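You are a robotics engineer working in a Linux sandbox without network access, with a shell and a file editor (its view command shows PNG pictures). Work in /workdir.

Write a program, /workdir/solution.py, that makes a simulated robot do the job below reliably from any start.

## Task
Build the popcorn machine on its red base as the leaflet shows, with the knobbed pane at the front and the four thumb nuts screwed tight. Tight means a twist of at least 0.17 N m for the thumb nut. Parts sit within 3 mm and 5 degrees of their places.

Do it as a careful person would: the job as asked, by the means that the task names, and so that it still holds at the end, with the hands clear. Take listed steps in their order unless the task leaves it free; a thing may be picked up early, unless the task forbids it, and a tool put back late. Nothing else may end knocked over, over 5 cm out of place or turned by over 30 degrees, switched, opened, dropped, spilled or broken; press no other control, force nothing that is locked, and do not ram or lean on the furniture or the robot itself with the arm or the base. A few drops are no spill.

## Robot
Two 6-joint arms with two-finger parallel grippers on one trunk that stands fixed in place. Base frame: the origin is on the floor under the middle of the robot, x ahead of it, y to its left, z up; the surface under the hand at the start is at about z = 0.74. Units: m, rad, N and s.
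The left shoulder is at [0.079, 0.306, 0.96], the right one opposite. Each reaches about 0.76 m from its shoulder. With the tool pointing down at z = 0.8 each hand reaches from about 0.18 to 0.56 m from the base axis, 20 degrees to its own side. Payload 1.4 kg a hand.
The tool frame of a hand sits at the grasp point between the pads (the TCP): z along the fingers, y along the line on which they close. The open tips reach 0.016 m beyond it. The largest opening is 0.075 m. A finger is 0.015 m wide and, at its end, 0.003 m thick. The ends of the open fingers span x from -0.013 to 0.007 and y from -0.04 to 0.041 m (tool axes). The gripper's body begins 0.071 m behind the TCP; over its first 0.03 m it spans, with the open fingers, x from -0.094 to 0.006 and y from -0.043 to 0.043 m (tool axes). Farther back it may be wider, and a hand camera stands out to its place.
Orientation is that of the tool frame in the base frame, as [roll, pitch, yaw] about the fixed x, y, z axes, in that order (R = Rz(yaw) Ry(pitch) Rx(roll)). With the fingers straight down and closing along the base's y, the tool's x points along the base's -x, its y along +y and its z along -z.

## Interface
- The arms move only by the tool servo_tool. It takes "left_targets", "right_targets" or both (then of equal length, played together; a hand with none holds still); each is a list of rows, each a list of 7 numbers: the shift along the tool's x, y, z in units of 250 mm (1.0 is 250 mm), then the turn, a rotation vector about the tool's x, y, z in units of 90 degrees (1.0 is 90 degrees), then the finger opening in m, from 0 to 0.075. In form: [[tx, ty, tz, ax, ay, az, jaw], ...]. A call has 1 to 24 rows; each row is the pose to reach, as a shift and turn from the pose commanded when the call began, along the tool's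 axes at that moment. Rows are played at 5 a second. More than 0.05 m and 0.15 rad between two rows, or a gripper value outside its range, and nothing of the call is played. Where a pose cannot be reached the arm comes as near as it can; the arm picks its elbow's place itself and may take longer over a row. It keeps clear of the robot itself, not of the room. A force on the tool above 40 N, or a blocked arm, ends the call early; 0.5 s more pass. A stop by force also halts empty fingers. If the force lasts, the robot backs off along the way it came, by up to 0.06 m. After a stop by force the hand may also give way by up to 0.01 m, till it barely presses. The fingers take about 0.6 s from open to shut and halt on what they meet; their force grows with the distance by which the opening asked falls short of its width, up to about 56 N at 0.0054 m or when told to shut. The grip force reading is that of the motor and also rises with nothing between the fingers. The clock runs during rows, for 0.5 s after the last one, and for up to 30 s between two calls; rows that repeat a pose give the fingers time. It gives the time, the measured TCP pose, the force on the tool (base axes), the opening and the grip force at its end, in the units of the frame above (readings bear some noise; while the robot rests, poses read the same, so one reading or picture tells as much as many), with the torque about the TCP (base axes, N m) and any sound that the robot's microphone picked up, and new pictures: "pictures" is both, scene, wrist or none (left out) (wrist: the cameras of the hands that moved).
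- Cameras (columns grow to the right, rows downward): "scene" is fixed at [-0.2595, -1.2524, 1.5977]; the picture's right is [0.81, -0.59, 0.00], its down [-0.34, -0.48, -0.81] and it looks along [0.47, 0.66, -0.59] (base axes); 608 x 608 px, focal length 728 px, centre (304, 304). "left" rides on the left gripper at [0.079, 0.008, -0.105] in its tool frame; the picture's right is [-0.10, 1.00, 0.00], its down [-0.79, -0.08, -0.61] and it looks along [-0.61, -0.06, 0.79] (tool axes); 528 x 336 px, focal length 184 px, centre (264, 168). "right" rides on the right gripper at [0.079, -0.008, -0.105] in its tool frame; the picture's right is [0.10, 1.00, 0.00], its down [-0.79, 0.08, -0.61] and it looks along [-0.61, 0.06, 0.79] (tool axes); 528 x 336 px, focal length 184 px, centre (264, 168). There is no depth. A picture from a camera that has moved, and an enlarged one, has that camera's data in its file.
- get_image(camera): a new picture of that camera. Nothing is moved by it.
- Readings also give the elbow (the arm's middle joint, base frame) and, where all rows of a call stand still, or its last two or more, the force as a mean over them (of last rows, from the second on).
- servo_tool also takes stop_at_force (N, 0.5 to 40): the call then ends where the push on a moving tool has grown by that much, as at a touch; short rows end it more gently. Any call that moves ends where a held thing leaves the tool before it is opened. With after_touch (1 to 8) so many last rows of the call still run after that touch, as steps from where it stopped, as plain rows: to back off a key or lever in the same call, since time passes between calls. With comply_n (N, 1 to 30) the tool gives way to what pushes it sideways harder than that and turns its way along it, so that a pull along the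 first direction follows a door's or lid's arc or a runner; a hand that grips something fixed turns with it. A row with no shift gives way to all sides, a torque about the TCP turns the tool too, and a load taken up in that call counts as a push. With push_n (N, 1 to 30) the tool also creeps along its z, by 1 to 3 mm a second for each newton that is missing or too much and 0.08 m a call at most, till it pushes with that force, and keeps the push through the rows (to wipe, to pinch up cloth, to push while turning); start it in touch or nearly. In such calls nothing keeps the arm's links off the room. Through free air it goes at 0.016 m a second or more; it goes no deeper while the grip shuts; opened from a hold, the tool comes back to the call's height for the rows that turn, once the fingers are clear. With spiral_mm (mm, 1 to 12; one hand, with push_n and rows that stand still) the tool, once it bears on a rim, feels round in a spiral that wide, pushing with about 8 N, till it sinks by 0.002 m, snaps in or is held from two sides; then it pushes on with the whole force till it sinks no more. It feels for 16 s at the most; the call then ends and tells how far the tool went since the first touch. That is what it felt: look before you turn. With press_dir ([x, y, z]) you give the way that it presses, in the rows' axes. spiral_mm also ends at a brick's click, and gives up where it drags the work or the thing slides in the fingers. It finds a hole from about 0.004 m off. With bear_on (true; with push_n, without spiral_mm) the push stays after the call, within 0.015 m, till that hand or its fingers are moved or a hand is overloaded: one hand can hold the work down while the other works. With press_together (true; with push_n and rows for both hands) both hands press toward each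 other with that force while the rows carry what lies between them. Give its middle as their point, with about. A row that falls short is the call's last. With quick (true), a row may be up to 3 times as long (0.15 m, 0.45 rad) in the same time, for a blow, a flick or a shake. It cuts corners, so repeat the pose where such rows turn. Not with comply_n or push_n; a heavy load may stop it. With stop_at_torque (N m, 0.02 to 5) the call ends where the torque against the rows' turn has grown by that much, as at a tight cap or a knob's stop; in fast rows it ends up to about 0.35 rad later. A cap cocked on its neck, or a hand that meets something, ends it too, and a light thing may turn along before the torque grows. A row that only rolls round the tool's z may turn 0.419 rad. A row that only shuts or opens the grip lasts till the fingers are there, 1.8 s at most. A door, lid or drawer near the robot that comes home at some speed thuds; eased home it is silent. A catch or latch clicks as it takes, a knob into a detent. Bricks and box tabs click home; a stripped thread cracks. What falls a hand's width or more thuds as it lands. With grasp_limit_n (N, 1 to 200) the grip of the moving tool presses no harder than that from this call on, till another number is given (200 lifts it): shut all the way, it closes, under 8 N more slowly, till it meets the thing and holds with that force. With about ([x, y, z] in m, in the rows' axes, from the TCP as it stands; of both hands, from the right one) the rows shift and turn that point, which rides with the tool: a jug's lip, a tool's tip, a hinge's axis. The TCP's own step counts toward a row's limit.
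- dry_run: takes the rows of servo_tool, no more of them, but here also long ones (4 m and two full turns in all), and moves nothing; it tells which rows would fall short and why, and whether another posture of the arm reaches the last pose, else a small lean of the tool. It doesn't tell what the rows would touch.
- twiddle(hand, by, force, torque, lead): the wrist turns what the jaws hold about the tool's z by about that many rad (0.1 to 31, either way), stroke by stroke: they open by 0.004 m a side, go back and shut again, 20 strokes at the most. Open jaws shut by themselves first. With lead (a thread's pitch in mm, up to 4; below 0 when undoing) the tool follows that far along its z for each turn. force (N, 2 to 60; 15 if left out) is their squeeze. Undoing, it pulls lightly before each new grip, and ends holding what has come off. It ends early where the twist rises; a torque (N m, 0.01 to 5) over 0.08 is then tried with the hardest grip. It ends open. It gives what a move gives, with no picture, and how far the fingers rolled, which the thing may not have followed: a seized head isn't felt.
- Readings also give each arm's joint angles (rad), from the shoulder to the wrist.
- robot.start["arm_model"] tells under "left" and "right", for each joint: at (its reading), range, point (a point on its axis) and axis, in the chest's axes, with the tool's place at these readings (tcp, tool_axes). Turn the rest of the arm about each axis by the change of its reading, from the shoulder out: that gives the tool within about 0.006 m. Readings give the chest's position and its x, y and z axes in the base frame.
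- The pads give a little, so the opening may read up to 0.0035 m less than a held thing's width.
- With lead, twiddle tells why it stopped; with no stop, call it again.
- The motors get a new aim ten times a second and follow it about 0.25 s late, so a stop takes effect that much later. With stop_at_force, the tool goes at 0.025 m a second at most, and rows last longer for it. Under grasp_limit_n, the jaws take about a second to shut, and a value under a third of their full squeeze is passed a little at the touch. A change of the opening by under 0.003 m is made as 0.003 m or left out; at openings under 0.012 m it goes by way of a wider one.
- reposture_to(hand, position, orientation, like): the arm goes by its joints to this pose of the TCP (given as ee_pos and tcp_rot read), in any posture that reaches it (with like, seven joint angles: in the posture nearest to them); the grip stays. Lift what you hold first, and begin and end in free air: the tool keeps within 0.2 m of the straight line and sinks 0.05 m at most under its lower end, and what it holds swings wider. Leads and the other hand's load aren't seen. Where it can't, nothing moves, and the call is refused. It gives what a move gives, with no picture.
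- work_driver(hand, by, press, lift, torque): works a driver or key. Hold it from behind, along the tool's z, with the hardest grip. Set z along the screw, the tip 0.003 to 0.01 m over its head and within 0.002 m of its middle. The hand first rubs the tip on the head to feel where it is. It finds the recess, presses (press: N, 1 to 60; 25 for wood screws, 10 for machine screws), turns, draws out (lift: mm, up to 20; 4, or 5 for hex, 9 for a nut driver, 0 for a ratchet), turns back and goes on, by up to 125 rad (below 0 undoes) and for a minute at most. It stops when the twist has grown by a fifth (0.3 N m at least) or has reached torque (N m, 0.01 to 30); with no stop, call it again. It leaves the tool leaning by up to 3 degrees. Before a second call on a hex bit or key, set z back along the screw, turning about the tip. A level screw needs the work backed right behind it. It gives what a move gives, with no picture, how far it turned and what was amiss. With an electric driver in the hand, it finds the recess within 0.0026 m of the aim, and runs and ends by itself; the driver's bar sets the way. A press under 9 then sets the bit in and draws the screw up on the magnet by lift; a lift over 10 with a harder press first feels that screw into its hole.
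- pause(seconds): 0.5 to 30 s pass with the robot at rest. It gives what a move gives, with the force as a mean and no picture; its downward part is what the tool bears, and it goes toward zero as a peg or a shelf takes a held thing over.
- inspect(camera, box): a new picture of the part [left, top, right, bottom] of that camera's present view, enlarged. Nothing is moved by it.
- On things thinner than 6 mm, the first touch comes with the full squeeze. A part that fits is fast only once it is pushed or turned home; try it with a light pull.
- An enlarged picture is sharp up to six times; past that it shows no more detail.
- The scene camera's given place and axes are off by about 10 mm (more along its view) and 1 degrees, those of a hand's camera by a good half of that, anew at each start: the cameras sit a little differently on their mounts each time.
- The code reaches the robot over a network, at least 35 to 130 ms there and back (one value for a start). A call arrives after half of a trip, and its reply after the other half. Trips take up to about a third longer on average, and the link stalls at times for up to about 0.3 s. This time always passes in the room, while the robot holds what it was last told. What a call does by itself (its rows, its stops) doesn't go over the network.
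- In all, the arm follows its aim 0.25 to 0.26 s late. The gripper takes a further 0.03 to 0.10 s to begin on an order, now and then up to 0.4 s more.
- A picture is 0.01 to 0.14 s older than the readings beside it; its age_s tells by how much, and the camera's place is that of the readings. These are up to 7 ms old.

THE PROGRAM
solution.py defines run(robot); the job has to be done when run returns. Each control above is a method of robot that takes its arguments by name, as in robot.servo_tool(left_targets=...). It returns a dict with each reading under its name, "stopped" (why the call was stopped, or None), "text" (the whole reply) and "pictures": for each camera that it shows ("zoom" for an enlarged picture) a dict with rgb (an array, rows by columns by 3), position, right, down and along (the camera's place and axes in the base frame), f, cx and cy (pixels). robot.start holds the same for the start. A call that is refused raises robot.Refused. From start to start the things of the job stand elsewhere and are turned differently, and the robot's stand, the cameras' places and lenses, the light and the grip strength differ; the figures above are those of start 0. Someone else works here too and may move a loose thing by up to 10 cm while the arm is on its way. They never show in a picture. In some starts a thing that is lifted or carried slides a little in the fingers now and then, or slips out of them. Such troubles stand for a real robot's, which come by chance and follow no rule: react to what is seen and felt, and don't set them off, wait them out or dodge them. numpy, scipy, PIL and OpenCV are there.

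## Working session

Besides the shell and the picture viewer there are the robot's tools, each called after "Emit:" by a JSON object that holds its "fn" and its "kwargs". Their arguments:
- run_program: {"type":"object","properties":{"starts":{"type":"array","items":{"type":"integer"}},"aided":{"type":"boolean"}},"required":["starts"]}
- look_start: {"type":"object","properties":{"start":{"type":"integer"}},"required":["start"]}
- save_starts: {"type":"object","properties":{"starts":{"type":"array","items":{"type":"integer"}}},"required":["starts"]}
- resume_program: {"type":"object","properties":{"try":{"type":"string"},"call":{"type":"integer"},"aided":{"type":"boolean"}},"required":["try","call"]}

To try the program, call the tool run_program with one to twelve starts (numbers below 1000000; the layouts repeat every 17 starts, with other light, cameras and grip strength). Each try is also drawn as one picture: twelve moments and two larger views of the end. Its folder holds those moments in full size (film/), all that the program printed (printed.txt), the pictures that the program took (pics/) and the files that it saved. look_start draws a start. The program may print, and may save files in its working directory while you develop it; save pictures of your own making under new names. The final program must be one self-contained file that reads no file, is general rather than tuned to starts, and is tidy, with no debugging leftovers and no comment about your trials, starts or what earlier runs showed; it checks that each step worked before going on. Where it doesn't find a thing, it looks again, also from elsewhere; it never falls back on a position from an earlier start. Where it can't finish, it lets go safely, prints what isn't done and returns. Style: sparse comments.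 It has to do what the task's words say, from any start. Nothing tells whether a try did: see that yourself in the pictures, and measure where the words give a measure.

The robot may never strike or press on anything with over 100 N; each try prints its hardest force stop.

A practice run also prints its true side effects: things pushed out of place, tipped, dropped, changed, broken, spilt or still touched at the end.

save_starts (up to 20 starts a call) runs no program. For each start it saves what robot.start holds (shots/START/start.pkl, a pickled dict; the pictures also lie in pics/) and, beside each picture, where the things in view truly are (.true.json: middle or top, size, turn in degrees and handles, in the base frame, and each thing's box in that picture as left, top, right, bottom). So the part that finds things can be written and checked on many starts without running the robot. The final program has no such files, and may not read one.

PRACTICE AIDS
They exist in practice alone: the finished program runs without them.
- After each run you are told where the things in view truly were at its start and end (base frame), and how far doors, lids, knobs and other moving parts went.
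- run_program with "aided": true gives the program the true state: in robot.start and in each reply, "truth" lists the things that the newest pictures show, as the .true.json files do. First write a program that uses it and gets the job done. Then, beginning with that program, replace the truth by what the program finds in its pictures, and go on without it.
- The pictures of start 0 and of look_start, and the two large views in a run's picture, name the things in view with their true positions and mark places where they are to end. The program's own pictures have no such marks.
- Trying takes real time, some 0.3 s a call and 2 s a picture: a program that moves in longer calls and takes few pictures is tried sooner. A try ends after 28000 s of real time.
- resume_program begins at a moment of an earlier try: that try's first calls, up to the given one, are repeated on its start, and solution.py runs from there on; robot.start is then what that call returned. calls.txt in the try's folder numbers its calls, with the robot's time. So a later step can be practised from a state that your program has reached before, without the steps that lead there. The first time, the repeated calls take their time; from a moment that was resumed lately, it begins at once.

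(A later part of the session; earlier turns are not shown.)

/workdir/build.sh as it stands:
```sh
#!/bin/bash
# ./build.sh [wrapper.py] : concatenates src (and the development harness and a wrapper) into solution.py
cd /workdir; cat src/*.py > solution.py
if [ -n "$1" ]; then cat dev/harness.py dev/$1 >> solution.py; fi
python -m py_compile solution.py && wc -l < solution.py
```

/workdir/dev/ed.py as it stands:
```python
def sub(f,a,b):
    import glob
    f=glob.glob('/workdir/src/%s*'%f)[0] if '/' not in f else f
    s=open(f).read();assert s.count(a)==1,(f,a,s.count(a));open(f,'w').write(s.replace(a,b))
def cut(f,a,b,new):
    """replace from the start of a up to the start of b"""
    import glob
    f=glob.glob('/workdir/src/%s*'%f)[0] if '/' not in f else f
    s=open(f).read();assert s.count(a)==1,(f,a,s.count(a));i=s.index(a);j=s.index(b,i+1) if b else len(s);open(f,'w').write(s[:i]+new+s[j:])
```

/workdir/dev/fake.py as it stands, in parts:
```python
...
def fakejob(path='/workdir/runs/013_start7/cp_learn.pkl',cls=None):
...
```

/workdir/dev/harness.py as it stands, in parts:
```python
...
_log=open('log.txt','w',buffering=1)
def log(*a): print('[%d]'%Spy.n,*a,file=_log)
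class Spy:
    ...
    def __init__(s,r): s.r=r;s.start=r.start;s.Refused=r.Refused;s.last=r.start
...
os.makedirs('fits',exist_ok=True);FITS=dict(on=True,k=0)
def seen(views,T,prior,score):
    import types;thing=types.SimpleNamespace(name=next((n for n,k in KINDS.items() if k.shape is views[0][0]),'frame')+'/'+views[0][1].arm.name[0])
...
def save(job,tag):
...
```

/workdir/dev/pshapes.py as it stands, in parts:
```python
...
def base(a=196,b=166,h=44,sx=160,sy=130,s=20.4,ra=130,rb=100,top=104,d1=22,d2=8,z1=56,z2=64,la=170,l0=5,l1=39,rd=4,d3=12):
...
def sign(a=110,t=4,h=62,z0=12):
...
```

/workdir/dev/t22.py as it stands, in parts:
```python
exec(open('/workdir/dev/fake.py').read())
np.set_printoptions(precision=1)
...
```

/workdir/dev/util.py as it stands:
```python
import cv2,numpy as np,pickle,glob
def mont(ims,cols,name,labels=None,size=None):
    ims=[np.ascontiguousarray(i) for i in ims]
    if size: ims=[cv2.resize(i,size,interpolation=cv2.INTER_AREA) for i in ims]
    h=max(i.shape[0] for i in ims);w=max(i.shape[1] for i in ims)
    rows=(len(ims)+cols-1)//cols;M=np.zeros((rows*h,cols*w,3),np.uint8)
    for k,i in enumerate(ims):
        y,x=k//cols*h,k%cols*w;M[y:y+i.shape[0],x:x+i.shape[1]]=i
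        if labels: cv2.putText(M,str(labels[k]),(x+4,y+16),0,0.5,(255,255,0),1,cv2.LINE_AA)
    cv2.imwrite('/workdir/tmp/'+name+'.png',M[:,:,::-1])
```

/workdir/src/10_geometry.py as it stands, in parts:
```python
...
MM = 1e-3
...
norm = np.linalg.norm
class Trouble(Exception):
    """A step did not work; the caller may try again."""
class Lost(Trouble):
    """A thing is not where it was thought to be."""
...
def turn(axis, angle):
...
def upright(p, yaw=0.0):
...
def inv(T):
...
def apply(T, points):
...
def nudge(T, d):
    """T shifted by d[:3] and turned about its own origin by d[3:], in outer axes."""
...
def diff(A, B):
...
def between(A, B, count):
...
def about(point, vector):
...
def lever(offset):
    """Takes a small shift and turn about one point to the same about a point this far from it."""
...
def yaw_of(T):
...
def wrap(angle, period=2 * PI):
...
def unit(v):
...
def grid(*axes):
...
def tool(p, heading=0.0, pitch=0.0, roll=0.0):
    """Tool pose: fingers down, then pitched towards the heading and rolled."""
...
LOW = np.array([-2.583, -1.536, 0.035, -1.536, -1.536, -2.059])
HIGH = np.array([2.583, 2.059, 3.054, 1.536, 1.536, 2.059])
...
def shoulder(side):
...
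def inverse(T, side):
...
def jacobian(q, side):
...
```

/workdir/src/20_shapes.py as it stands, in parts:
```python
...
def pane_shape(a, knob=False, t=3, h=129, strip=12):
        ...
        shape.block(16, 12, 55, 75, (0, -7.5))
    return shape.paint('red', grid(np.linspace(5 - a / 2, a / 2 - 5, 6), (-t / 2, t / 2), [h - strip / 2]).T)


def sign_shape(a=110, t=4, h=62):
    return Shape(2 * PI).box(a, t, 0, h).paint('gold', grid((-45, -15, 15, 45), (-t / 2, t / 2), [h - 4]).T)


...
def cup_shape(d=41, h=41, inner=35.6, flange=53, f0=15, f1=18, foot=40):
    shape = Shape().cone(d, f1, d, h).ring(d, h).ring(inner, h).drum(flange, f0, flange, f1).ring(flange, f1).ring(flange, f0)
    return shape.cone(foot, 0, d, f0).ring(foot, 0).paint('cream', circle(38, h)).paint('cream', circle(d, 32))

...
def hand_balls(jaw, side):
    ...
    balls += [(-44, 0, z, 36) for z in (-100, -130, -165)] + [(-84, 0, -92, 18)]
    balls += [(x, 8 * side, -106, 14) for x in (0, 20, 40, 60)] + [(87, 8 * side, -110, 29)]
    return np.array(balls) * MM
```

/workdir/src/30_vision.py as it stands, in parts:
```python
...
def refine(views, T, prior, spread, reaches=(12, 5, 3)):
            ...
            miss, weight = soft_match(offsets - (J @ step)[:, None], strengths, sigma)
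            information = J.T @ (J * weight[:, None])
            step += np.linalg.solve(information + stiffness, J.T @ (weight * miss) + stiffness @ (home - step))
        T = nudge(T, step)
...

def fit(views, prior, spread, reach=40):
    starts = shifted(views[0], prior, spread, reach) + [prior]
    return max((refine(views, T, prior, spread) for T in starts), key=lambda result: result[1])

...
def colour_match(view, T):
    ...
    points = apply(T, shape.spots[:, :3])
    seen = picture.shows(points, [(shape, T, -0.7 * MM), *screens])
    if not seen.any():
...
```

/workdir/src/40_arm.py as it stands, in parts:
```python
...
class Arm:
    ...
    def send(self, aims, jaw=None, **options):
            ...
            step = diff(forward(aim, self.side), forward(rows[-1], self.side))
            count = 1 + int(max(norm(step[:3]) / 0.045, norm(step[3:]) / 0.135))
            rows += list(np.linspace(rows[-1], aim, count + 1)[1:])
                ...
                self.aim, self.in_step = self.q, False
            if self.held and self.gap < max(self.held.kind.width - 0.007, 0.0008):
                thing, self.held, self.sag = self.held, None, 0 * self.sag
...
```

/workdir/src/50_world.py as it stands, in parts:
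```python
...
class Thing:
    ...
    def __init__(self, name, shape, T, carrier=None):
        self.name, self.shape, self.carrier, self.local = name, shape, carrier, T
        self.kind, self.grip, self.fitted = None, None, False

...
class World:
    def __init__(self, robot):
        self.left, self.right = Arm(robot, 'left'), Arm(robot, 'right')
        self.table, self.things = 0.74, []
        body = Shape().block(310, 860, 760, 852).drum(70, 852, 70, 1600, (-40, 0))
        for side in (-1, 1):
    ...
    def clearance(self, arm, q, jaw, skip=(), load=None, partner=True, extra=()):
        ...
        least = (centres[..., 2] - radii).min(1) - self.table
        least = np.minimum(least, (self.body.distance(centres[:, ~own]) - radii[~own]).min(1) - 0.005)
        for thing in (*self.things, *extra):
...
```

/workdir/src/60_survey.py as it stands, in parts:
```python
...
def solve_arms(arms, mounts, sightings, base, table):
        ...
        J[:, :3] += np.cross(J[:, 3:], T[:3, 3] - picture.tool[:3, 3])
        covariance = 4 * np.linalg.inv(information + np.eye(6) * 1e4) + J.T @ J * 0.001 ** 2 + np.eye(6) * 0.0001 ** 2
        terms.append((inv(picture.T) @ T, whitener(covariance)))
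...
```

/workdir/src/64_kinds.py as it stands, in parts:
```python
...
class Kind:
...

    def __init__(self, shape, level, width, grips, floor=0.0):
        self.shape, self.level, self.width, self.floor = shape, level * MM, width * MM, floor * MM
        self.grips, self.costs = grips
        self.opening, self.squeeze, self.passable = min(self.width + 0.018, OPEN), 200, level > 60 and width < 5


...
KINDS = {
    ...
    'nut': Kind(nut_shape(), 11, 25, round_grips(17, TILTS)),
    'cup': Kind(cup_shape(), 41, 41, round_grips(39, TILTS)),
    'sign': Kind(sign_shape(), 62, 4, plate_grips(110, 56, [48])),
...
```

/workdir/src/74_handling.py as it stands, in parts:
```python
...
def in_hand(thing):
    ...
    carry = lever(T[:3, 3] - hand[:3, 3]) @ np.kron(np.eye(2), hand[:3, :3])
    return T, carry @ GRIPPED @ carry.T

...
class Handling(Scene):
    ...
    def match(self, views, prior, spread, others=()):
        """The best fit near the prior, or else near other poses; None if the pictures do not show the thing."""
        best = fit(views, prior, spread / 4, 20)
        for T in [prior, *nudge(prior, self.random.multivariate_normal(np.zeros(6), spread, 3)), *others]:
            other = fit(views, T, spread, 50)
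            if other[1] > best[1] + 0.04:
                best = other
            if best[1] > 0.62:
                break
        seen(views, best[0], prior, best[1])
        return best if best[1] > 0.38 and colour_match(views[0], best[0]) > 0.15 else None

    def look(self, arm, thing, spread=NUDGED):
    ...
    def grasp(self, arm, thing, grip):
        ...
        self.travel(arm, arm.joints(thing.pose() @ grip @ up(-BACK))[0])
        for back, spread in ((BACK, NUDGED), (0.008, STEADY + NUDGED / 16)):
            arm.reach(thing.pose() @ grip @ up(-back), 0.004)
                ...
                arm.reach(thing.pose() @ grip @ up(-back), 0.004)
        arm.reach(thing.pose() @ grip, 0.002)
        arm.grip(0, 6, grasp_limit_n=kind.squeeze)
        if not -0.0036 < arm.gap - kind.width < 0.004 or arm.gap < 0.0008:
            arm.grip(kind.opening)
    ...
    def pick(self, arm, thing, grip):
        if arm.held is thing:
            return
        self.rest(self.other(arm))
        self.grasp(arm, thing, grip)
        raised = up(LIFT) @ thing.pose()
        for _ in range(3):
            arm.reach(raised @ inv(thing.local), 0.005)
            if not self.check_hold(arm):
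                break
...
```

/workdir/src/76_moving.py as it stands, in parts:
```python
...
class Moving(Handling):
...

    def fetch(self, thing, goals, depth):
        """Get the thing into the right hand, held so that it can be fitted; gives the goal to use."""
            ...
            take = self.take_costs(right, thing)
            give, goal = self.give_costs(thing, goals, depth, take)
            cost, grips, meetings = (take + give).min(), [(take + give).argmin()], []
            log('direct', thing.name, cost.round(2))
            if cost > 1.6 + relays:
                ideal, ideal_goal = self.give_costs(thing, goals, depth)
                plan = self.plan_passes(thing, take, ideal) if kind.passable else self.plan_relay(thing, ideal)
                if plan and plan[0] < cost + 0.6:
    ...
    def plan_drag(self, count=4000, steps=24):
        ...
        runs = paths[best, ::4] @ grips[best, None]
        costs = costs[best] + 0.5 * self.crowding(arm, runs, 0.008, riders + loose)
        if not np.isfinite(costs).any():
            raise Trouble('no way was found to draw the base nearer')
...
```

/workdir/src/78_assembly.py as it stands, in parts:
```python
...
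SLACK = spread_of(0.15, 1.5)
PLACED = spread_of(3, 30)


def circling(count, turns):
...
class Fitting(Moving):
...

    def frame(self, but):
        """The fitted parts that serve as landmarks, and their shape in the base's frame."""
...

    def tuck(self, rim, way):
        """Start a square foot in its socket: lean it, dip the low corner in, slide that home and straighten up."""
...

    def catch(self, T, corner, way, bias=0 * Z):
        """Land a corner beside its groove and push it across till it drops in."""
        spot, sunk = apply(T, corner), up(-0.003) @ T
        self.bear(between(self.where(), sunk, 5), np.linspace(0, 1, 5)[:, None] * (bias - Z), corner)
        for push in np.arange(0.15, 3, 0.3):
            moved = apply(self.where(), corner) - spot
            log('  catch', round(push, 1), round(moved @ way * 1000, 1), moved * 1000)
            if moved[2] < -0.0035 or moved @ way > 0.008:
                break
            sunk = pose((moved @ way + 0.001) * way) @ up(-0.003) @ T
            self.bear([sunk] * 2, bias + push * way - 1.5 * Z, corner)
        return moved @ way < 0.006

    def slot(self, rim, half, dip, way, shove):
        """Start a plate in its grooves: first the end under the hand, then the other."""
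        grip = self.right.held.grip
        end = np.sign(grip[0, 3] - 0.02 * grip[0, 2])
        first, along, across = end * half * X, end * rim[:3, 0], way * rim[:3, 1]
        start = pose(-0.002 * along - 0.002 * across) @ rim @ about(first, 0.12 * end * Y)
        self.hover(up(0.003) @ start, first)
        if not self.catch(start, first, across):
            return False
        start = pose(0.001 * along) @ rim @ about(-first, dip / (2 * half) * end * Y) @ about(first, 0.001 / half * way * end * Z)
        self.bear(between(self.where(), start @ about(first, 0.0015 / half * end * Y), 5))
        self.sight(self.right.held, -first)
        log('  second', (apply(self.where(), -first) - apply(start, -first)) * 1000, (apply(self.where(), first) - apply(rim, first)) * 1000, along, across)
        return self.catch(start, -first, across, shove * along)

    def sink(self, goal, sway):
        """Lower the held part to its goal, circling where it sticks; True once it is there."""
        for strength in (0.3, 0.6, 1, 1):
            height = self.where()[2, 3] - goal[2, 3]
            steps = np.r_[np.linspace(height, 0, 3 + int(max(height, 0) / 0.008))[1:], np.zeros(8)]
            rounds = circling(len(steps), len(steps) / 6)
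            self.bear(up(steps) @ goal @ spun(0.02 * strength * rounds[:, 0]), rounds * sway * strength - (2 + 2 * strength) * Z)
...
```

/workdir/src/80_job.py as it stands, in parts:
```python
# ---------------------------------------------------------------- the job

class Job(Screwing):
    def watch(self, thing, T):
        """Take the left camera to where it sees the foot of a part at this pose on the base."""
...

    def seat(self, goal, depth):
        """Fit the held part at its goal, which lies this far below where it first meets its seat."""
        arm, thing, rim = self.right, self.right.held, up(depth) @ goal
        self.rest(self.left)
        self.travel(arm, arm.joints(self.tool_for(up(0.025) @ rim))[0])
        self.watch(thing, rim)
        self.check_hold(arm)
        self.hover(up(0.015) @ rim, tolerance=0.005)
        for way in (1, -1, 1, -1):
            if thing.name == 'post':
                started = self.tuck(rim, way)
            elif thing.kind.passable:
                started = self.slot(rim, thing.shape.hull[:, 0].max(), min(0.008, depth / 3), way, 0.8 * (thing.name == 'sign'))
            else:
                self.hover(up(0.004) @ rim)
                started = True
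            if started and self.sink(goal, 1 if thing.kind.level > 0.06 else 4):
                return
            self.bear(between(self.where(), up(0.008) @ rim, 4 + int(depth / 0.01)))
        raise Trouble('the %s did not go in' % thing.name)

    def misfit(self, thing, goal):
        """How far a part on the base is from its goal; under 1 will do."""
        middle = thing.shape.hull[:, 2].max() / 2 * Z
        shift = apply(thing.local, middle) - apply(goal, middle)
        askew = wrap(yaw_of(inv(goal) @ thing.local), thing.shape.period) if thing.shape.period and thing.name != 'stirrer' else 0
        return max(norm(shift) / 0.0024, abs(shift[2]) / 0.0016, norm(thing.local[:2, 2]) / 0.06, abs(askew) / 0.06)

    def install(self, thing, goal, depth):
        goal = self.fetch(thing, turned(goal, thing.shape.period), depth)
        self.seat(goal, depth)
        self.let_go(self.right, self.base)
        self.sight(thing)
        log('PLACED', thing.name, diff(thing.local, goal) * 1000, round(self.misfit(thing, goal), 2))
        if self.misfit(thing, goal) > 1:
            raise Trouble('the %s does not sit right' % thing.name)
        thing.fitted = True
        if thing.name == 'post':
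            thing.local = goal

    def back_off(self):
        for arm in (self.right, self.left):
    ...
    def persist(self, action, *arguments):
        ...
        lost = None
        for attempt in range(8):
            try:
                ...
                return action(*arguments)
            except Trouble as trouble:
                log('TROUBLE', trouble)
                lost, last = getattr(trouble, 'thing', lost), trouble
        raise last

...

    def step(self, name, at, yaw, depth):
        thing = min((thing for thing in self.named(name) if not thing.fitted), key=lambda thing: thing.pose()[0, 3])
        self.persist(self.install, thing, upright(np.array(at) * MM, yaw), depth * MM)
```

```bash
cd /workdir && nproc && free -g | head -2 && cp -r src src_bak5 && cat > /tmp/e1.py <<'EOF'
import sys; sys.path.insert(0,'/workdir/dev')
from ed import sub,cut
# hand
sub('20',"""    balls += [(x, 8 * side, -106, 14)""","""    rail = 50 + (75 - max(jaw / MM - 18, 0)) / 2
    balls += [(-52, y, -60, 9) for y in np.outer((-1, 1), np.linspace(45, rail, 4)).ravel()]
    balls += [(x, 8 * side, -106, 14)""")
sub('50',"- radii[~own]).min(1) - 0.005)","- radii[~own]).min(1) - 0.012)")
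# shapes
sub('20',"""    shape = Shape().cone(d, f1, d, h).ring(d, h).ring(inner, h).drum(flange, f0, flange, f1).ring(flange, f1).ring(flange, f0)
    return shape.cone(foot, 0, d, f0).ring(foot, 0).paint""","""    shape = Shape().cone(d, f1, d, h).ring(d, h).ring(inner, h).drum(flange, f0, flange, f1).ring(flange, f1)
    return shape.drum(foot, 0, d, f0).outline(d, 8, d, f0).paint""")
sub('20',"6), (-t / 2, t / 2), [h - strip / 2]).T)","6), [0], [h - strip / 2]).T)")
sub('20',"grid((-45, -15, 15, 45), (-t / 2, t / 2), [h - 4]).T)","grid((-45, -15, 15, 45), [0], [h - 4]).T)")
sub('30',"[(shape, T, -0.7 * MM), *screens]","[(shape, T, -2.2 * MM), *screens]")
# refine
sub('30',"""            information = J.T @ (J * weight[:, None])
""","""            weight *= min(1, 80 / len(weight))
            information = J.T @ (J * weight[:, None])
""")
sub('60',"covariance = 4 * np.linalg.inv(information + np.eye(6) * 1e4)","covariance = 1.5 * np.linalg.inv(information + np.eye(6) * 1e4)")
sub('30',"""def fit(views, prior, spread, reach=40):""","""def merit(result, prior, spread):
    step = diff(result[0], prior)
    return result[1] - 0.004 * step @ np.linalg.solve(spread, step)


def fit(views, prior, spread, reach=40):""")
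sub('30',"key=lambda result: result[1])","key=lambda result: merit(result, prior, spread))")
cut('74',"        best = fit(views, prior, spread / 4, 20)","        seen(views","""        best = fit(views, prior, spread / 4, 20)
        bar = merit(best, prior, spread)
        for k, T in enumerate([prior, *nudge(prior, self.random.multivariate_normal(np.zeros(6), spread, 3)), *others]):
            other = fit(views, T, spread, 50)
            worth = merit(other, prior if k < 4 else T, spread)
            if worth > bar + 0.04:
                best, bar = other, worth
            if best[1] > 0.62:
                break
""")
sub('74',"    return T, carry @ GRIPPED @ carry.T","    return T, carry @ GRIPPED @ carry.T + spread_of(0, (0, 0, 150 * (thing.name == 'stirrer')))")
# grasp
sub('74',"(0.008, STEADY + NUDGED / 16)","(0.018, STEADY + NUDGED / 16)")
sub('74',"arm.reach(thing.pose() @ grip, 0.002)","arm.reach(thing.pose() @ grip, 0.002, 0.005)")
sub('74',"""        if not -0.0036 < arm.gap - kind.width < 0.004 or arm.gap < 0.0008:""","""        log('gap', thing.name, round(arm.gap * 1000, 1))
        if not kind.least < arm.gap < kind.width + 0.004:""")
sub('40',"self.gap < max(self.held.kind.width - 0.007, 0.0008):","self.gap < self.held.kind.least:")
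sub('64',"def __init__(self, shape, level, width, grips, floor=0.0):","def __init__(self, shape, level, width, grips, floor=0.0, squeeze=200):")
sub('64',"""        self.opening, self.squeeze, self.passable = min(self.width + 0.018, OPEN), 200, level > 60 and width < 5
""","""        self.opening, self.least = min(self.width + 0.018, OPEN), max(self.width - 0.0065, 0.0008)
        self.squeeze, self.passable = squeeze, level > 60 and width < 5
""")
sub('64',"round_grips(39, TILTS)),","round_grips(39, TILTS), squeeze=12),")
# refusals
sub('40',"""            count = 1 + int(max(norm(step[:3]) / 0.045, norm(step[3:]) / 0.135))""","""            count = 1 + int(max(norm(step[:3]) / 0.045, norm(step[3:]) / 0.14))""")
sub('50',"self.kind, self.grip, self.fitted = None, None, False","self.kind, self.grip, self.goal, self.home, self.fitted = None, None, None, T, False")
sub('50',"""        self.table, self.things = 0.74, []
""","""        self.table, self.things, self.mates = 0.74, [], []
""")
sub('74',"""        if arm.held is thing:
            return
        self.rest(self.other(arm))
        self.grasp(arm, thing, grip)
""","""        self.rest(self.other(arm))
        if arm.held is thing:
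            return
        self.grasp(arm, thing, grip)
        thing.home = thing.pose()
""")
# drag: keep clear of the body
sub('76',"""        costs = costs[best] + 0.5 * self.crowding(arm, runs, 0.008, riders + loose)
""","""        lead = pose(0.05 * unit((runs[:, -1] - runs[:, -2])[:, :3, 3])) @ runs[:, -1]
        costs = costs[best] + 0.5 * self.crowding(arm, runs, 0.008, riders + loose)
        costs += np.minimum(self.crowding(arm, lead[:, None], 0.008, self.things), 0.6)
""")
# fetch with a preference among the grips
sub('76',"def fetch(self, thing, goals, depth):","def fetch(self, thing, goals, depth, dislike=0.0):")
sub('76',"""            give, goal = self.give_costs(thing, goals, depth, take)
""","""            give, goal = self.give_costs(thing, goals, depth, take + dislike)
            give = give + dislike
""")
sub('76',"""                ideal, ideal_goal = self.give_costs(thing, goals, depth)
""","""                ideal, ideal_goal = self.give_costs(thing, goals, depth, dislike)
                ideal = ideal + dislike
""")
# sight
sub('78',"""PLACED = spread_of(3, 30)
""","""PLACED = spread_of(3, 30)
WOBBLE = {'post': spread_of(0.3, 11), 'roof': spread_of((1.2, 1.2, 0.4), (3, 3, 10))}
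""")
cut('78',"    def frame(self, but):","    def tuck(",'''    def lean(self, point):
        """How far the mates stand from their goals near this point."""
        shifts, weights = [0 * Z], [1]
        for mate in [mate for mate in self.mates if mate.name == 'post'] or self.mates:
            near = apply(inv(mate.goal), point).clip(mate.shape.hull.min(0), mate.shape.hull.max(0))
            shifts.append(apply(mate.local, near) - apply(mate.goal, near))
            weights.append((norm(apply(mate.goal, near) - point) + 0.01) ** -4)
        return np.average(shifts, 0, weights) * (1, 1, 0)

    def sight(self, thing, at=0 * Z):
        """Measure the base, a part and its mates with both cameras; the left camera's own error is worked out with them."""
        bodies, focus = [self.base, thing, *self.mates], apply(thing.pose(), at)
        level = upright((*self.base.pose()[:2, 3], self.table + BASE_TOP), yaw_of(self.base.pose()))
        priors, spreads = zip((level, STEADY), in_hand(thing) if self.right.held is thing else (thing.pose(), PLACED),
                              *((level @ mate.local, WOBBLE[mate.name]) for mate in self.mates))
        total = np.linalg.inv(block_diag(*spreads, 2 * STEADY))
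        pulls, maps, shown = np.zeros(len(total)), np.eye(len(total)).reshape(len(bodies) + 1, 6, -1), set()
        for k in range(2, len(bodies)):
            maps[k, :, :6] = lever(priors[k][:3, 3] - level[:3, 3])
        for arm in (self.right, self.left):
            pictures = [arm.close_up(np.concatenate([body.points(0.008) for body in bodies])), arm.close_up(around(focus, 0.025))]
            for k, (body, prior) in enumerate(zip(bodies, priors)):
                depends = maps[k] + lever(prior[:3, 3] - focus) @ maps[-1] * (arm is self.left)
                gain = np.linalg.solve(total, depends.T).T
                found = self.match(self.views(body.shape, pictures, body), nudge(prior, gain @ pulls), spreads[k] / 2 + gain @ depends.T,
                                   slips(thing) if body is self.right.held else ())
                if found:
                    T, _, information, pull = found
                    damped = depends.T @ np.linalg.inv(2 * np.eye(6) + information @ SLACK)
                    total += damped @ information @ depends
                    pulls += damped @ (pull + information @ diff(T, prior))
                    shown.add(body)
        if shown <= {thing} or thing not in shown:
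            raise Lost(self.base if shown <= {thing} else thing)
        steps = maps @ np.linalg.solve(total, pulls)
        log('   sight', *(diff(nudge(prior, step), body.pose()) * 1000 for body, prior, step in zip(bodies[:2], priors, steps)), steps[-1] * 1000)
        for body, prior, step in zip(bodies, priors, steps):
            body.put(nudge(prior, step), body.carrier)
        log('   leans', [self.lean(apply(mate.goal, mate.shape.hull[:, 2].max() * Z))[:2] * 1000 for mate in self.mates])

    def hover(self, wanted, at=0 * Z, tolerance=0.002):
        """Bring the held part to a pose, by sight; gives that pose as shifted with the mates."""
        thing = self.right.held
        target = pose(self.lean(apply(wanted, at))) @ wanted
        for _ in range(4):
            self.right.reach(self.tool_for(target), 0.004, 0.008)
            self.sight(thing, at)
            if not thing.shape.period:
                respin = spun(yaw_of(inv(self.where()) @ wanted))
                thing.local, thing.grip = thing.local @ respin, inv(respin) @ thing.grip
            target = pose(self.lean(apply(wanted, at))) @ wanted
            miss = diff(self.where() @ pose(at), target @ pose(at))
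            log('hover', miss * 1000)
            miss = norm(miss * (1, 1, 0.5, 0.05, 0.05, 0.05))
            if miss < tolerance:
                break
        if miss > 2 * tolerance:
            raise Trouble('the %s could not be held over its place' % thing.name)
        return target

''')
cut('78',"    def catch(self","    def sink(",'''    def catch(self, T, corner, way, bias=0 * Z):
        """Land a corner beside its groove and push it across till it drops in."""
        spot, sunk = apply(T, corner), up(-0.003) @ T
        self.bear(between(self.where(), sunk, 5), np.linspace(0, 1, 5)[:, None] * (bias - Z), corner)
        for push in np.arange(0.15, 3, 0.3):
            moved = apply(self.where(), corner) - spot
            log('  catch', round(push, 1), round(moved @ way * 1000, 1), moved * 1000, self.right.force())
            if moved[2] < -0.0035 or moved @ way > 0.009:
                break
            sunk = pose((moved @ way + 0.001) * way) @ up(-0.003) @ T
            self.bear([sunk] * 2, bias + push * way - 1.5 * Z, corner)
        return moved @ way < 0.009

    def slot(self, rim, half, dip, way, shove):
        """Start a plate in its grooves: first the end under the hand, then the other."""
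        plate = self.right.held
        end = 1 if plate.grip[0, 3] > 0.02 * plate.grip[0, 2] else -1
        first, along, across = end * half * X, end * rim[:3, 0], way * rim[:3, 1]
        start = pose(0.003 * Z - 0.002 * along - 0.002 * across) @ rim @ about(first, 0.12 * end * Y)
        if not self.catch(up(-0.003) @ self.hover(start, first), first, across):
            return False

        def second_start():
            near, far = self.lean(apply(rim, first)), self.lean(apply(rim, -first))
            shift = max(far @ along + 0.001, near @ along - 0.0015) * along + (near @ across) * across
            swing = (0.002 - (far - near) @ across) / (2 * half) * way * end
            return pose(shift) @ rim @ about(-first, dip / (2 * half) * end * Y) @ about(first, swing * Z)

        self.bear(between(self.where(), second_start() @ about(first, 0.0015 / half * end * Y), 5))
        self.sight(plate, -first)
        log('  second', (apply(self.where(), -first) - apply(second_start(), -first)) * 1000, (apply(self.where(), first) - apply(rim, first)) * 1000, along, across)
        return self.catch(second_start(), -first, across, shove * along)

''')
EOF
python /tmp/e1.py && cat > src/79_screwing.py <<'EOF'


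# ---------------------------------------------------------------- the thumb nuts

TIGHT = 0.3
NUT_OPENING = 0.037


class Screwing(Fitting):
    def stroke(self, goal, tilt):
        """The longest run of tool poses, at this tilt, that turns a nut at this goal clockwise."""
        place, arm = (self.base.pose() @ goal)[:3, 3], self.right
        tools = tool(place + 0.0195 * Z, bearing(arm, place) - degrees(-150, 150, 7.5), np.full(41, tilt))
        free = self.effort(arm, up(np.array([0, 0.03]))[None] @ tools[:, None]) < 1.0
        free[free] = np.isfinite(self.crowding(arm, up(0.002) @ tools[free][:, None], NUT_OPENING, self.named('nut')))
        return max((tools[i:j] for i, j in np.flatnonzero(np.diff(np.r_[0, free, 0])).reshape(-1, 2)), key=len, default=tools[:0])[:24]

    def stroke_costs(self, goal):
        """For each grip on a nut, how short a stroke it allows."""
        lengths = np.array([len(self.stroke(goal, tilt)) for tilt in TILTS])
        log('strokes', lengths)
        costs = np.where(lengths > 6, 1.2 * (1 - lengths / max(lengths.max(), 1)) + 0.5 * (TILTS > 0.65), np.inf)
        return np.resize(costs, len(KINDS['nut'].grips))

    def twist(self):
        """The clockwise torque that the right hand exerts about the vertical through its grasp point."""
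        arm = self.right
        return -np.linalg.solve(jacobian(arm.q, arm.side), STIFFNESS * (arm.aim - arm.q - arm.sag))[5]

    def start_nut(self, goal, depth):
        """Set the held nut on its stud and give it a first turn."""
        arm, nut = self.right, self.right.held
        tools = self.stroke(goal, np.arccos(-nut.grip[2, 2]) * -np.sign(nut.grip[2, 0]))
        if len(tools) < 5:
            raise Trouble('there is no room to turn the nut')
        poses = goal @ spun(yaw_of(inv(self.base.pose() @ goal) @ tools @ inv(nut.grip)))
        self.approach(up(depth) @ poses[0])
        poses = self.hover(up(depth + 0.003) @ poses[0], tolerance=0.0015) @ inv(poses[0]) @ up(-0.006) @ poses
        self.bear(between(self.where(), poses[0], 5), np.linspace(0, -1.5, 5)[:, None] * Z)
        log('  nut down', diff(self.where(), goal)[:3] * 1000, self.right.force())
        self.bear([poses[0]] * 15, circling(15, 2.5) * 1.2 - 2 * Z)
        log('  nut stirred', diff(self.where(), goal)[:3] * 1000, self.right.force())
        self.sight(nut)
        log('  nut seen', diff(self.where(), goal)[:3] * 1000, self.where()[:2, 2] * 1000)
        if norm((self.where()[:3, 3] - goal[:3, 3] - self.lean(goal[:3, 3]))[:2]) > 0.003:
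            self.bear(between(self.where(), up(0.012) @ poses[0], 4))
            raise Trouble('the nut missed its stud')
        arm.grip(0, 2, grasp_limit_n=15)
        self.bear(poses, -2.5 * Z)
        log('  nut turned', diff(self.where(), goal)[:3] * 1000, self.right.force(), round(self.twist(), 3))
        self.let_go(arm, self.base)

    def tighten(self, nut, goal):
        """Turn the nut stroke by stroke; a light grip limits the twist and is raised till the twist is enough."""
        arm, lengths = self.right, [len(self.stroke(goal, tilt)) - 8 * abs(tilt) for tilt in TILTS[:-1]]
        tools = self.stroke(pose(self.lean(goal[:3, 3])) @ goal, TILTS[np.argmax(lengths)])
        arm.jaw = NUT_OPENING
        self.travel(arm, arm.joints(up(0.03) @ tools[0])[0])
        arm.reach(tools[0], 0.002, 0.006)
        squeeze, twists = 10, []
        for count in range(int(14 * 48 / len(tools))):
            arm.grip(0, 2, grasp_limit_n=squeeze)
            if not nut.kind.least < arm.gap < nut.kind.width + 0.004:
                arm.grip(NUT_OPENING)
                raise Lost(nut)
            arm.steer(tools[1:], -1.5 * Z)
            twists.append(self.twist())
            log('  stroke', count, len(tools), squeeze, round(twists[-1], 3), round(arm.gap * 1000, 1), diff(arm.pose(), tools[-1]) * 1000, (arm.aim - arm.q - arm.sag) * 1000, arm.robot.last['right_ft_torque'], arm.robot.last['right_grip_force'])
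            arm.send([arm.q + arm.sag] * 2, NUT_OPENING)
            if count % 4 == 3: probe(self, nut, goal)
            grown = min(twists[-2:]) - np.median(twists[:3])
            if count > 3 and grown > TIGHT:
                break
            if count > 3 and grown > 0.08:
                squeeze = min(squeeze * 1.3, 50)
            arm.steer(tools[-2::-1])
        arm.line(up(0.03) @ arm.pose())
        nut.local = pose(self.lean(goal[:3, 3])) @ goal
        if grown < TIGHT:
            raise Trouble('the nut did not come tight')
EOF
cat > /tmp/e2.py <<'EOF'
import sys; sys.path.insert(0,'/workdir/dev')
from ed import sub,cut
cut('80',"    def watch(self","    def back_off(",'''    def seat(self, goal, depth):
        """Fit the held part at its goal, which lies this far below where it first meets its seat."""
        thing, rim = self.right.held, up(depth) @ goal
        self.approach(rim)
        for way in (1, -1, 1, -1):
            if thing.name == 'post':
                started = self.tuck(rim, way)
            elif thing.kind.passable:
                started = self.slot(rim, thing.shape.hull[:, 0].max(), min(0.008, depth / 3), way, 0.8 * (thing.name == 'sign'))
            else:
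                self.hover(up(0.004) @ rim)
                started = True
            if started and self.sink(pose(self.lean(goal[:3, 3]) * (thing.name != 'roof')) @ goal, 1 if thing.kind.level > 0.06 else 4):
                return
            self.bear(between(self.where(), up(0.008) @ rim, 4 + int(depth / 0.01)))
        raise Trouble('the %s did not go in' % thing.name)

    def misfit(self, thing, goal):
        """How far a part on the base is from its goal; under 1 will do."""
        middle = thing.shape.hull[:, 2].max() / 2 * Z
        shift = apply(thing.local, middle) - apply(goal, middle) - self.lean(apply(goal, middle)) * (thing.name != 'roof')
        askew = wrap(yaw_of(inv(goal) @ thing.local), thing.shape.period) if thing.shape.period and thing.name != 'stirrer' else 0
        guided = thing.kind.level > 0.06 or thing.name in ('nut', 'cup')
        return max(norm(shift[:2]) / (0.004 if guided else 0.0024), shift[2] / 0.0017, -shift[2] / 0.004,
                   norm(thing.local[:2, 2]) / 0.07, abs(askew) / (0.15 if guided else 0.06))

    def install(self, thing, goal, depth):
        if thing.name != 'nut':
            goal = self.fetch(thing, turned(goal, thing.shape.period), depth)
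            self.seat(goal, depth)
            self.let_go(self.right, self.base)
        else:
            if thing.carrier is not self.base or norm((thing.local - goal)[:2, 3]) > 0.006:
                self.fetch(thing, turned(goal, 0), depth, self.stroke_costs(goal))
                self.start_nut(goal, depth)
            self.tighten(thing, goal)
        self.sight(thing)
        log('PLACED', thing.name, diff(thing.local, goal) * 1000, round(self.misfit(thing, goal), 2))
        if self.misfit(thing, goal) > 1:
            raise Trouble('the %s does not sit right' % thing.name)
        thing.fitted, thing.goal = True, goal
        if thing.name == 'post':
            thing.local = goal

''')
sub('78',"    def tuck(self",'''    def approach(self, rim):
        """Hold the part over its seat, with the left camera watching its foot."""
        arm, thing = self.right, self.right.held
        self.rest(self.left)
        self.travel(arm, arm.joints(self.tool_for(up(0.025) @ rim))[0])
        watched = apply(self.base.pose() @ up(0.003) @ rim, thing.shape.hull[thing.shape.hull[:, 2] < 0.006])
        self.view(self.left, watched, 0.2, [thing], unit(watched.mean(0) - (arm.pose() @ arm.mount)[:3, 3]))
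        self.check_hold(arm)
        self.hover(up(0.015) @ rim, tolerance=0.005)

    def tuck(self''')
cut('80',"    def step(self, name",None,'''    def step(self, name, at, yaw, depth):
        thing = min((thing for thing in self.named(name) if not thing.fitted), key=lambda thing: thing.pose()[0, 3])
        goal = upright(np.array(at) * MM, yaw)
        self.mates = [mate for mate in self.things if mate.fitted and mate.name in WOBBLE
                      and mate.distance(apply(self.base.pose() @ goal, thing.shape.hull)).min() < 0.011]
        self.persist(self.install, thing, goal, depth * MM)

    def put_back(self, arm):
        if arm.held:
            self.rest(self.other(arm))
            self.set_down(arm, arm.held.home)

    def withdraw(self):
        """Put down whatever is still held and take both hands away."""
        for action in (self.put_back, self.rest):
            for arm in (self.left, self.right):
                try:
                    self.persist(action, arm)
                except Trouble as trouble:
                    print('While withdrawing:', trouble)


def run(robot):
    job = Job(robot)
    try:
        job.learn()
        for step in job.steps():
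            job.step(*step)
    except Trouble as trouble:
        print('Stopped:', trouble)
    job.withdraw()
    left = [thing.name for thing in job.things if thing.kind and not thing.fitted and thing.name != 'base']
    print('Not done: ' + (', '.join(left) or 'everything') if left or not job.named('nut') else 'The popcorn machine is built.')
''')
sub('80',"""            except Trouble as trouble:
                log('TROUBLE', trouble)
                lost, last = getattr(trouble, 'thing', lost), trouble
        raise last""","""            except (Trouble, ValueError, self.right.robot.Refused) as trouble:
                log('TROUBLE', trouble, where_from(self))
                lost, last = getattr(trouble, 'thing', lost), trouble
        raise Trouble(last)""")
sub('80',"for attempt in range(8):","for attempt in range(ATTEMPTS):")
sub('80',"class Job(Screwing):","ATTEMPTS = 8\n\n\nclass Job(Screwing):")
sub('80',"# ---------------------------------------------------------------- the job","\n\n# ---------------------------------------------------------------- the job")
EOF
python /tmp/e2.py && cat >> dev/harness.py <<'EOF'
def scene(robot,name):
    r=robot.get_image(camera='scene');cv2.imwrite('%s.jpg'%name,r['pictures']['scene']['rgb'][...,::-1]);return r.get('truth') or []
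def where_from(job):
    tb=traceback.extract_tb(sys.exc_info()[2]);scene(job.left.robot,'trouble_%04d'%Spy.n);save(job,'trouble_%04d'%Spy.n)
    return '>'.join(f.name for f in tb)+':%d'%tb[-1].lineno
def probe(job,nut,goal):
    try:
        nut.local=pose((*nut.local[:2,3],min(nut.local[2,3],.146)));job.sight(nut);log('  PROBE',diff(nut.local,goal)[:3]*1000)
    except Trouble as t: log('  PROBE',t)
EOF
sed -i "s/def log(\*a): print('\[%d\]'%Spy.n,\*a,file=_log)/def log(*a): print('[%d]'%Spy.n,*a,file=_log)\nT0=time.time()/" dev/harness.py
cat dev/load.py | head -20; cat dev/t22.py; ./build.sh; grep -n "TROUBLE\|Trouble\|relay\|STEP" runs/027_start1/log.txt | tail -20
```

```text
2
               total        used        free      shared  buff/cache   available
Mem:               3           0           3           0           0           3
import glob,sys,pickle
sys.path.insert(0,'/workdir/dev')
for _f in sorted(glob.glob('/workdir/src/*.py')): exec(compile(open(_f).read(),_f,'exec'))
np.set_printoptions(precision=3,suppress=True,linewidth=200)
from util import mont
import inspect as _insp
def defaults(f): return {k:v.default for k,v in _insp.signature(f).parameters.items() if v.default is not _insp._empty and not isinstance(v.default,bool)}
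def draw(views,T,z=1,gamma=1):
    shape,pic,screens=views
    im=cv2.resize(np.uint8((pic.rgb/255.)**gamma*255),None,fx=z,fy=z,interpolation=cv2.INTER_CUBIC)
    for u,v in edge_points(shape,T,pic,screens,5)[1]: cv2.circle(im,(int(((u+.5)*z-.5)*16),int(((v+.5)*z-.5)*16)),9,(0,255,255),-1,cv2.LINE_AA,4)
    return im
def fitdims(make,par,obs,R=(8,5,3,3),free=None,sd=3.):
    """obs: [T, [(kwargs,picture,screens)], spread]"""
    par=dict(par);keys=free or list(par);T0=[o[0].copy() for o in obs];n=len(keys)
    for reach in R:
        B=[];cache={}
        for m,(T,views,spread) in enumerate(obs):
            for kw,p,sc in views:
                key=str(kw)
exec(open('/workdir/dev/fake.py').read())
np.set_printoptions(precision=1)
def plan(job,thing,goals,depth):
    take=job.take_costs(job.right,thing);give,goal=job.give_costs(thing,goals,depth*MM,take);cost=(take+give).min();how='d'
    if cost>1.6:
        ideal,_=job.give_costs(thing,goals,depth*MM)
        p=job.plan_passes(thing,take,ideal) if thing.kind.passable else job.plan_relay(thing,ideal)
        if p and p[0]<cost+.6: cost=p[0];how='p%d'%len(p[2]) if thing.kind.passable else 'r'+p[1].name[0]
    thing.carrier,thing.local=job.base,goals[0]
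    return '%s %s%.1f'%(thing.name[:4],how+':',cost)
for k in map(int,sys.argv[1:]):
    job=fakeworld(k);out=[];t0=time.time()
    for name,z,d in (('pan',-4,58.5),('heater',-1.5,56),('pot',20.5,34),('stirrer',23.5,31),('lid',64.5,4)):
        thing=job.named(name)[0];out.append(plan(job,thing,turned(pose((0,0,z*MM)),thing.shape.period),d))
    try:
        for _ in range(3):
            if job.misplacement(job.base.pose())>=1:
                g,path,way=job.plan_drag();job.base.put(path[-1]);out.append('DRAG %.0f mis %.1f'%(norm(path[-1,:3,3]-path[0,:3,3])*1000,job.misplacement(path[-1])))
    except Trouble as e: out.append(str(e))
    posts=sorted(job.named('post'),key=lambda t:t.pose()[0,3]);nar=sorted(job.named('narrow pane'),key=lambda t:t.pose()[0,3])
    S=sorted(SOCKETS,key=lambda s:-norm(apply(job.base.pose(),np.r_[s,0]*MM)-shoulder(-1)))
    for thing,at,yaw,depth in [(p,(*s,-27),0,27) for p,s in zip(posts,S)]+[(nar[0],(80,0,0),PI/2,130),(nar[1],(-80,0,0),PI/2,130),(job.named('wide pane')[0],(0,65,0),0,130),(job.named('knobbed pane')[0],(0,-65,0),0,130),(job.named('roof')[0],(0,0,130),0,17),(job.named('sign')[0],(0,-10,143),0,15)]:
        out.append(plan(job,thing,turned(upright(np.array(at)*MM,yaw),thing.shape.period),depth))
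    print(k,' '.join(out),'t%.0f'%(time.time()-t0),flush=True)
2116
336:[556] TROUBLE no free way for the left arm
338:[556] relay post left 0.89 [ 288.5 -238.5  738.5] [  0.   0. 130.] [-0.  -0.6 -0.8]
339:[556] TROUBLE no free way for the left arm
341:[556] relay post left 0.93 [ 273.9 -239.6  738.5] [  0.   0. 130.] [-0.  -0.6 -0.8]
342:[556] TROUBLE no free way for the left arm
344:[556] relay post left 0.93 [279.6 -28.9 738.5] [  0.   0. 130.] [-0.  -0.6 -0.8]
345:[556] TROUBLE no free way for the left arm
347:[556] relay post left 0.97 [ 309.1 -239.5  738.5] [  0.   0. 130.] [-0.  -0.6 -0.8]
348:[556] TROUBLE no free way for the left arm
350:[556] relay post left 0.88 [ 275.7 -237.3  738.5] [  0.   0. 130.] [-0.  -0.6 -0.8]
351:[556] TROUBLE no free way for the left arm
353:[556] relay post left 0.95 [ 278.9 -233.2  738.5] [  0.   0. 130.] [-0.  -0.6 -0.8]
354:[556] TROUBLE no free way for the left arm
356:[556] relay post left 1.03 [ 303.3 -226.5  738.5] [  0.   0. 130.] [-0.  -0.6 -0.8]
357:[556] TROUBLE no free way for the left arm
363:    log('STEP',k,step,time.strftime('%X'));job.step(*step);save(job,'%d'%k);check(job,robot,k)
375:    self.relay(thing, *plan[1:])
377:  File "solution.py", line 1609, in relay
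390:    raise Trouble('no free way for the %s arm' % arm.name)
391:<run_path>.Trouble: no free way for the left arm
```

```bash
cd /workdir && sed -n 322,337p runs/027_start1/log.txt | cut -c1-170; sed -n 360,391p runs/027_start1/log.txt | grep -A1 File | grep -v "^--" | tail -12; cat > dev/t32.py <<'EOF'
exec(open('/workdir/dev/fake.py').read())
np.set_printoptions(precision=3)
job=fakejob('/workdir/runs/027_start1/cp_6.pkl')
L,R=job.left,job.right
R.q=inverse(tool(shoulder(R.side) + (0.12, 0.2 * R.side, 0.1), 1.03 * R.side, 0.5), R.side)[0]
posts=sorted([t for t in job.named('post') if not t.fitted],key=lambda t:t.pose()[0,3]);th=posts[0]
print(th.pose()[:3,3],job.base.pose()[:3,3],[(t.name,t.pose()[:3,3]) for t in job.things if t.name in('leaflet',)])
g=th.kind.grips;k=np.argmin(norm(g[:,:3,3]-(0,0,.13),axis=1)+norm(g[:,:3,2]-(0,-.64,-.77),axis=1));grip=g[k]
L.q,room=L.joints(up(.04)@th.pose()@grip);print(L.q,room);L.gap=.02;L.jaw=0
th.put(up(.04)@th.pose(),L);L.held=th;th.grip=grip
print('start clear',job.clearance(L,L.q,.02,load=(th,th.local)))
for t in job.things:
    if t is not th:
        c=job.clearance(L,L.q,.02,skip=[o for o in job.things if o is not t],load=(th,th.local))[0]
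        if c<.04: print(t.name,c)
for spot in ([.2885,-.2385],[.2796,-.0289]):
  for yaw in np.arange(0,6.2,.5):
    q,room=L.joints(up(.04)@upright((*spot,.7385),yaw)@grip)
    if room>.03:
        c=job.clearance(L,q,.02,load=(th,th.local))[0];t0=time.time()
        try: r=len(job.route(L,q))
        except Trouble as e: r=e
        print(spot,yaw,q,c,r,round(time.time()-t0,1))
EOF
python dev/t32.py
```

```text
[538]    fit 0538_175 post/r 0.64 0.32 [ -0.1   0.5  -0.2   5.3  -2.  -10. ]
[538]    fit 0538_176 frame/r 0.83 0.82 [-0.  -0.4  0.   6.9  1.7  1.5]
[540]    fit 0540_177 post/l 0.73 0.88 [-1.3 -3.3  2.6  1.3 -2.3 17.7]
[540]    fit 0540_178 frame/l 0.67 0.85 [-0.7 -1.7  1.3 -2.9 -1.1 -1.8]
[540]    sight [-0.6 -0.3  0.7  4.8 -2.   0.5] [ 0.  -0.4  0.5  2.1  0.6  0. ] [-0.8 -1.9  1.2 -1.5 -2.1  0.9]
[540] PLACED post [-0.   0.3 -0.6 -0.2 -0.   4.6] 0.35
[540] CHECKPOINT 6 time 853
[541] TRUTH 6 [('pan', [0.0, 1.0, 6.0], 0), ('heater', [0.0, 1.0, 10.0], 0), ('pot', [1.0, -0.0, 45.0], 0), ('stirrer', [-4.0, 7.0, 42.0], 0), ('lid', [1.0, 1.0, 78.0], 0
[541] STEP 7 ('post', (np.int64(-80), np.int64(65), -27), 0, 27) 19:27:41
[541] direct post inf
[541] relay post left 1.3 [ 273.1 -241.5  738.5] [  0.   0. 130.] [-0.  -0.6 -0.8]
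[547]    fit 0547_179 post/l 0.72 0.62 [ 0.6  1.1 -1.1 -1.2 -0.2 -2.9]
[549]    fit 0549_180 post/l 0.68 0.59 [ 0.9 -1.8  0.6 -0.5  0.3 -0.1]
[556]    fit 0556_181 post/l 0.74 0.62 [-4.2  0.1 -0.3  2.9 41.  -3.3]
[556] TROUBLE no free way for the left arm
[556] direct post inf
  File "solution.py", line 1526, in fetch
    self.relay(thing, *plan[1:])
  File "solution.py", line 1609, in relay
    self.set_down(arm, spot)
  File "solution.py", line 1458, in set_down
    self.travel(arm, arm.joints(up(LIFT) @ T @ inv(thing.local))[0])
  File "solution.py", line 902, in travel
    if not arm.glide(self.route(arm, goal), 0.7 if arm.held else 1.0):
  File "solution.py", line 896, in route
    return self.route(arm, goal, 0.012)
  File "solution.py", line 897, in route
    raise Trouble('no free way for the %s arm' % arm.name)
[0.511 0.261 0.744] [ 0.397 -0.136  0.788] [('leaflet', array([0.555, 0.395, 0.738])), ('leaflet', array([ 0.708, -0.424,  0.738]))]
[-0.115  0.283  1.869  0.272 -0.065 -0.076] 1.1838048552682563
start clear [0.02]
post rack 0.019998663605485544
post 0.03372343824906449
leaflet 0.03432653943108664
[0.2885, -0.2385] 0.0 [-1.119  0.861  0.968  0.642  0.303  0.367] 0.040014816355966265 no free way for the left arm 8.4
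[0.2885, -0.2385] 0.5 [-1.188  0.813  1.063  0.545 -0.058 -0.079] 0.040010981878623064 no free way for the left arm 8.5
[0.2885, -0.2385] 1.0 [-1.252  0.934  0.823  0.78  -0.4   -0.544] 0.04001444257287168 no free way for the left arm 8.6
[0.2885, -0.2385] 6.0 [-1.087  0.983  0.726  0.866  0.481  0.648] 0.029358051665364027 no free way for the left arm 8.3
[0.2796, -0.0289] 0.0 [-0.866  0.159  2.027  0.367  0.448  0.589] 0.04001381624394651 no free way for the left arm 7.9
[0.2796, -0.0289] 0.5 [-0.967  0.088  2.133  0.204  0.085  0.091] 0.04000927769428919 no free way for the left arm 8.0
[0.2796, -0.0289] 1.0 [-1.075  0.122  2.082  0.281 -0.299 -0.389] 0.04000916519209097 no free way for the left arm 9.1
[0.2796, -0.0289] 1.5 [-1.15   0.26   1.875  0.606 -0.587 -0.948] 0.04001745008505997 no free way for the left arm 8.6
[0.2796, -0.0289] 2.0 [-1.173  0.491  1.529  1.126 -0.685 -1.598] 0.04003164793436853 no free way for the left arm 8.9
[0.2796, -0.0289] 5.5 [-0.8    0.47   1.56   1.083  0.715  1.562] 0.02219288758397245 no free way for the left arm 8.0
[0.2796, -0.0289] 6.0 [-0.827  0.246  1.897  0.572  0.601  0.915] 0.037222255572319424 3 5.2
```

```bash
cd /workdir && cat > /tmp/e3.py <<'EOF'
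import sys; sys.path.insert(0,'/workdir/dev')
from ed import sub,cut
cut('50',"    def route(self","    def travel(",'''    def route(self, arm, goal, margin=0.025):
        """Joint waypoints to the goal through free air, by growing a tree from either end."""
        load, jaw, draw = arm.held and (arm.held, arm.held.local), max(arm.gap, arm.jaw), self.random
        ends = np.array([arm.q, goal])
        at_ends = self.clearance(arm, ends, jaw, load=load)

        def span(a, b):
            return norm((a - b) * (0.45, 0.4, 0.35, 0.22, 0.18, 0.13), axis=-1)

        def advance(a, b):
            """The share of the way from a to b that is free."""
            shares = np.linspace(0, 1, 3 + int(span(a, b) / 0.012))
            for stride in (4, 1):
                q = a + shares[::stride, None] * (b - a)
                need = np.minimum(margin, (at_ends - 0.002 + 0.15 * span(q[:, None], ends)).min(1))
                blocked = np.flatnonzero(self.clearance(arm, q, jaw, load=load) < need)
                shares = shares[:max(blocked[0] * stride - 1, 1)] if len(blocked) else shares
            return shares[-1]

        def grow(tree, target):
            path = min(tree, key=lambda path: span(path[-1], target))
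            share = advance(path[-1], target)
            if share == 1 or share * span(path[-1], target) > 0.02:
                tree.append(path + [path[-1] + share * (target - path[-1])])
            return share == 1

        trees = [[arm.q]], [[goal]]
        if advance(*ends) == 1:
            return [goal]
        for k in range(160):
            mine, scatter = trees[k % 2], min(0.1 + k / 120, 0.6)
            if k % 4 < 2:
                T = arm.pose(mine[draw.integers(len(mine))][-1])
                target = arm.joints(pose(draw.uniform(0.03, 0.17) * Z) @ T @ pose(-draw.uniform(0, 0.08) * Z))[0]
            else:
                target = arm.q + draw.random() * (goal - arm.q) + scatter * draw.normal((0, -1, 0, -1, 0, 0))
            grow(mine, target.clip(np.maximum(LOW + 0.06, (-9, -9, 0.5, -9, -9, -9)), HIGH - 0.06))
            if grow(trees[1 - k % 2], mine[-1][-1]):
                rest, path = trees[0][-1] + trees[1][-1][-2::-1], []
                while len(rest) > 1:
                    rest = next((rest[j:] for j in range(len(rest) - 1, 1, -1) if advance(rest[0], rest[j]) == 1), rest[1:])
                    path.append(rest[0])
                return path
        if margin > 0.012:
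            return self.route(arm, goal, 0.012)
        raise Trouble('no free way for the %s arm' % arm.name)

''')
sub('10',"from scipy.sparse.csgraph import dijkstra\n","")
EOF
python /tmp/e3.py && python dev/t32.py && python - <<'EOF'
import sys;sys.path.insert(0,'/workdir/dev')
from util import mont
import cv2,glob
mont([cv2.imread(glob.glob('/workdir/shots/%d/pics/*scene.png'%k)[0])[...,::-1] for k in (1,)],1,'x',['1'])
EOF
```

```text
[0.511 0.261 0.744] [ 0.397 -0.136  0.788] [('leaflet', array([0.555, 0.395, 0.738])), ('leaflet', array([ 0.708, -0.424,  0.738]))]
[-0.115  0.283  1.869  0.272 -0.065 -0.076] 1.1838048552682563
start clear [0.02]
post rack 0.019998663605485544
post 0.03372343824906449
leaflet 0.03432653943108664
[0.2885, -0.2385] 0.0 [-1.119  0.861  0.968  0.642  0.303  0.367] 0.040014816355966265 4 0.3
[0.2885, -0.2385] 0.5 [-1.188  0.813  1.063  0.545 -0.058 -0.079] 0.040010981878623064 3 0.2
[0.2885, -0.2385] 1.0 [-1.252  0.934  0.823  0.78  -0.4   -0.544] 0.04001444257287168 3 1.0
[0.2885, -0.2385] 6.0 [-1.087  0.983  0.726  0.866  0.481  0.648] 0.029358051665364027 3 1.4
[0.2796, -0.0289] 0.0 [-0.866  0.159  2.027  0.367  0.448  0.589] 0.04001381624394651 3 0.2
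[0.2796, -0.0289] 0.5 [-0.967  0.088  2.133  0.204  0.085  0.091] 0.04000927769428919 3 0.2
[0.2796, -0.0289] 1.0 [-1.075  0.122  2.082  0.281 -0.299 -0.389] 0.04000916519209097 3 0.3
[0.2796, -0.0289] 1.5 [-1.15   0.26   1.875  0.606 -0.587 -0.948] 0.04001745008505997 3 0.4
[0.2796, -0.0289] 2.0 [-1.173  0.491  1.529  1.126 -0.685 -1.598] 0.04003164793436853 4 0.8
[0.2796, -0.0289] 5.5 [-0.8    0.47   1.56   1.083  0.715  1.562] 0.02219288758397245 3 0.2
[0.2796, -0.0289] 6.0 [-0.827  0.246  1.897  0.572  0.601  0.915] 0.037222255572319424 3 0.3
```

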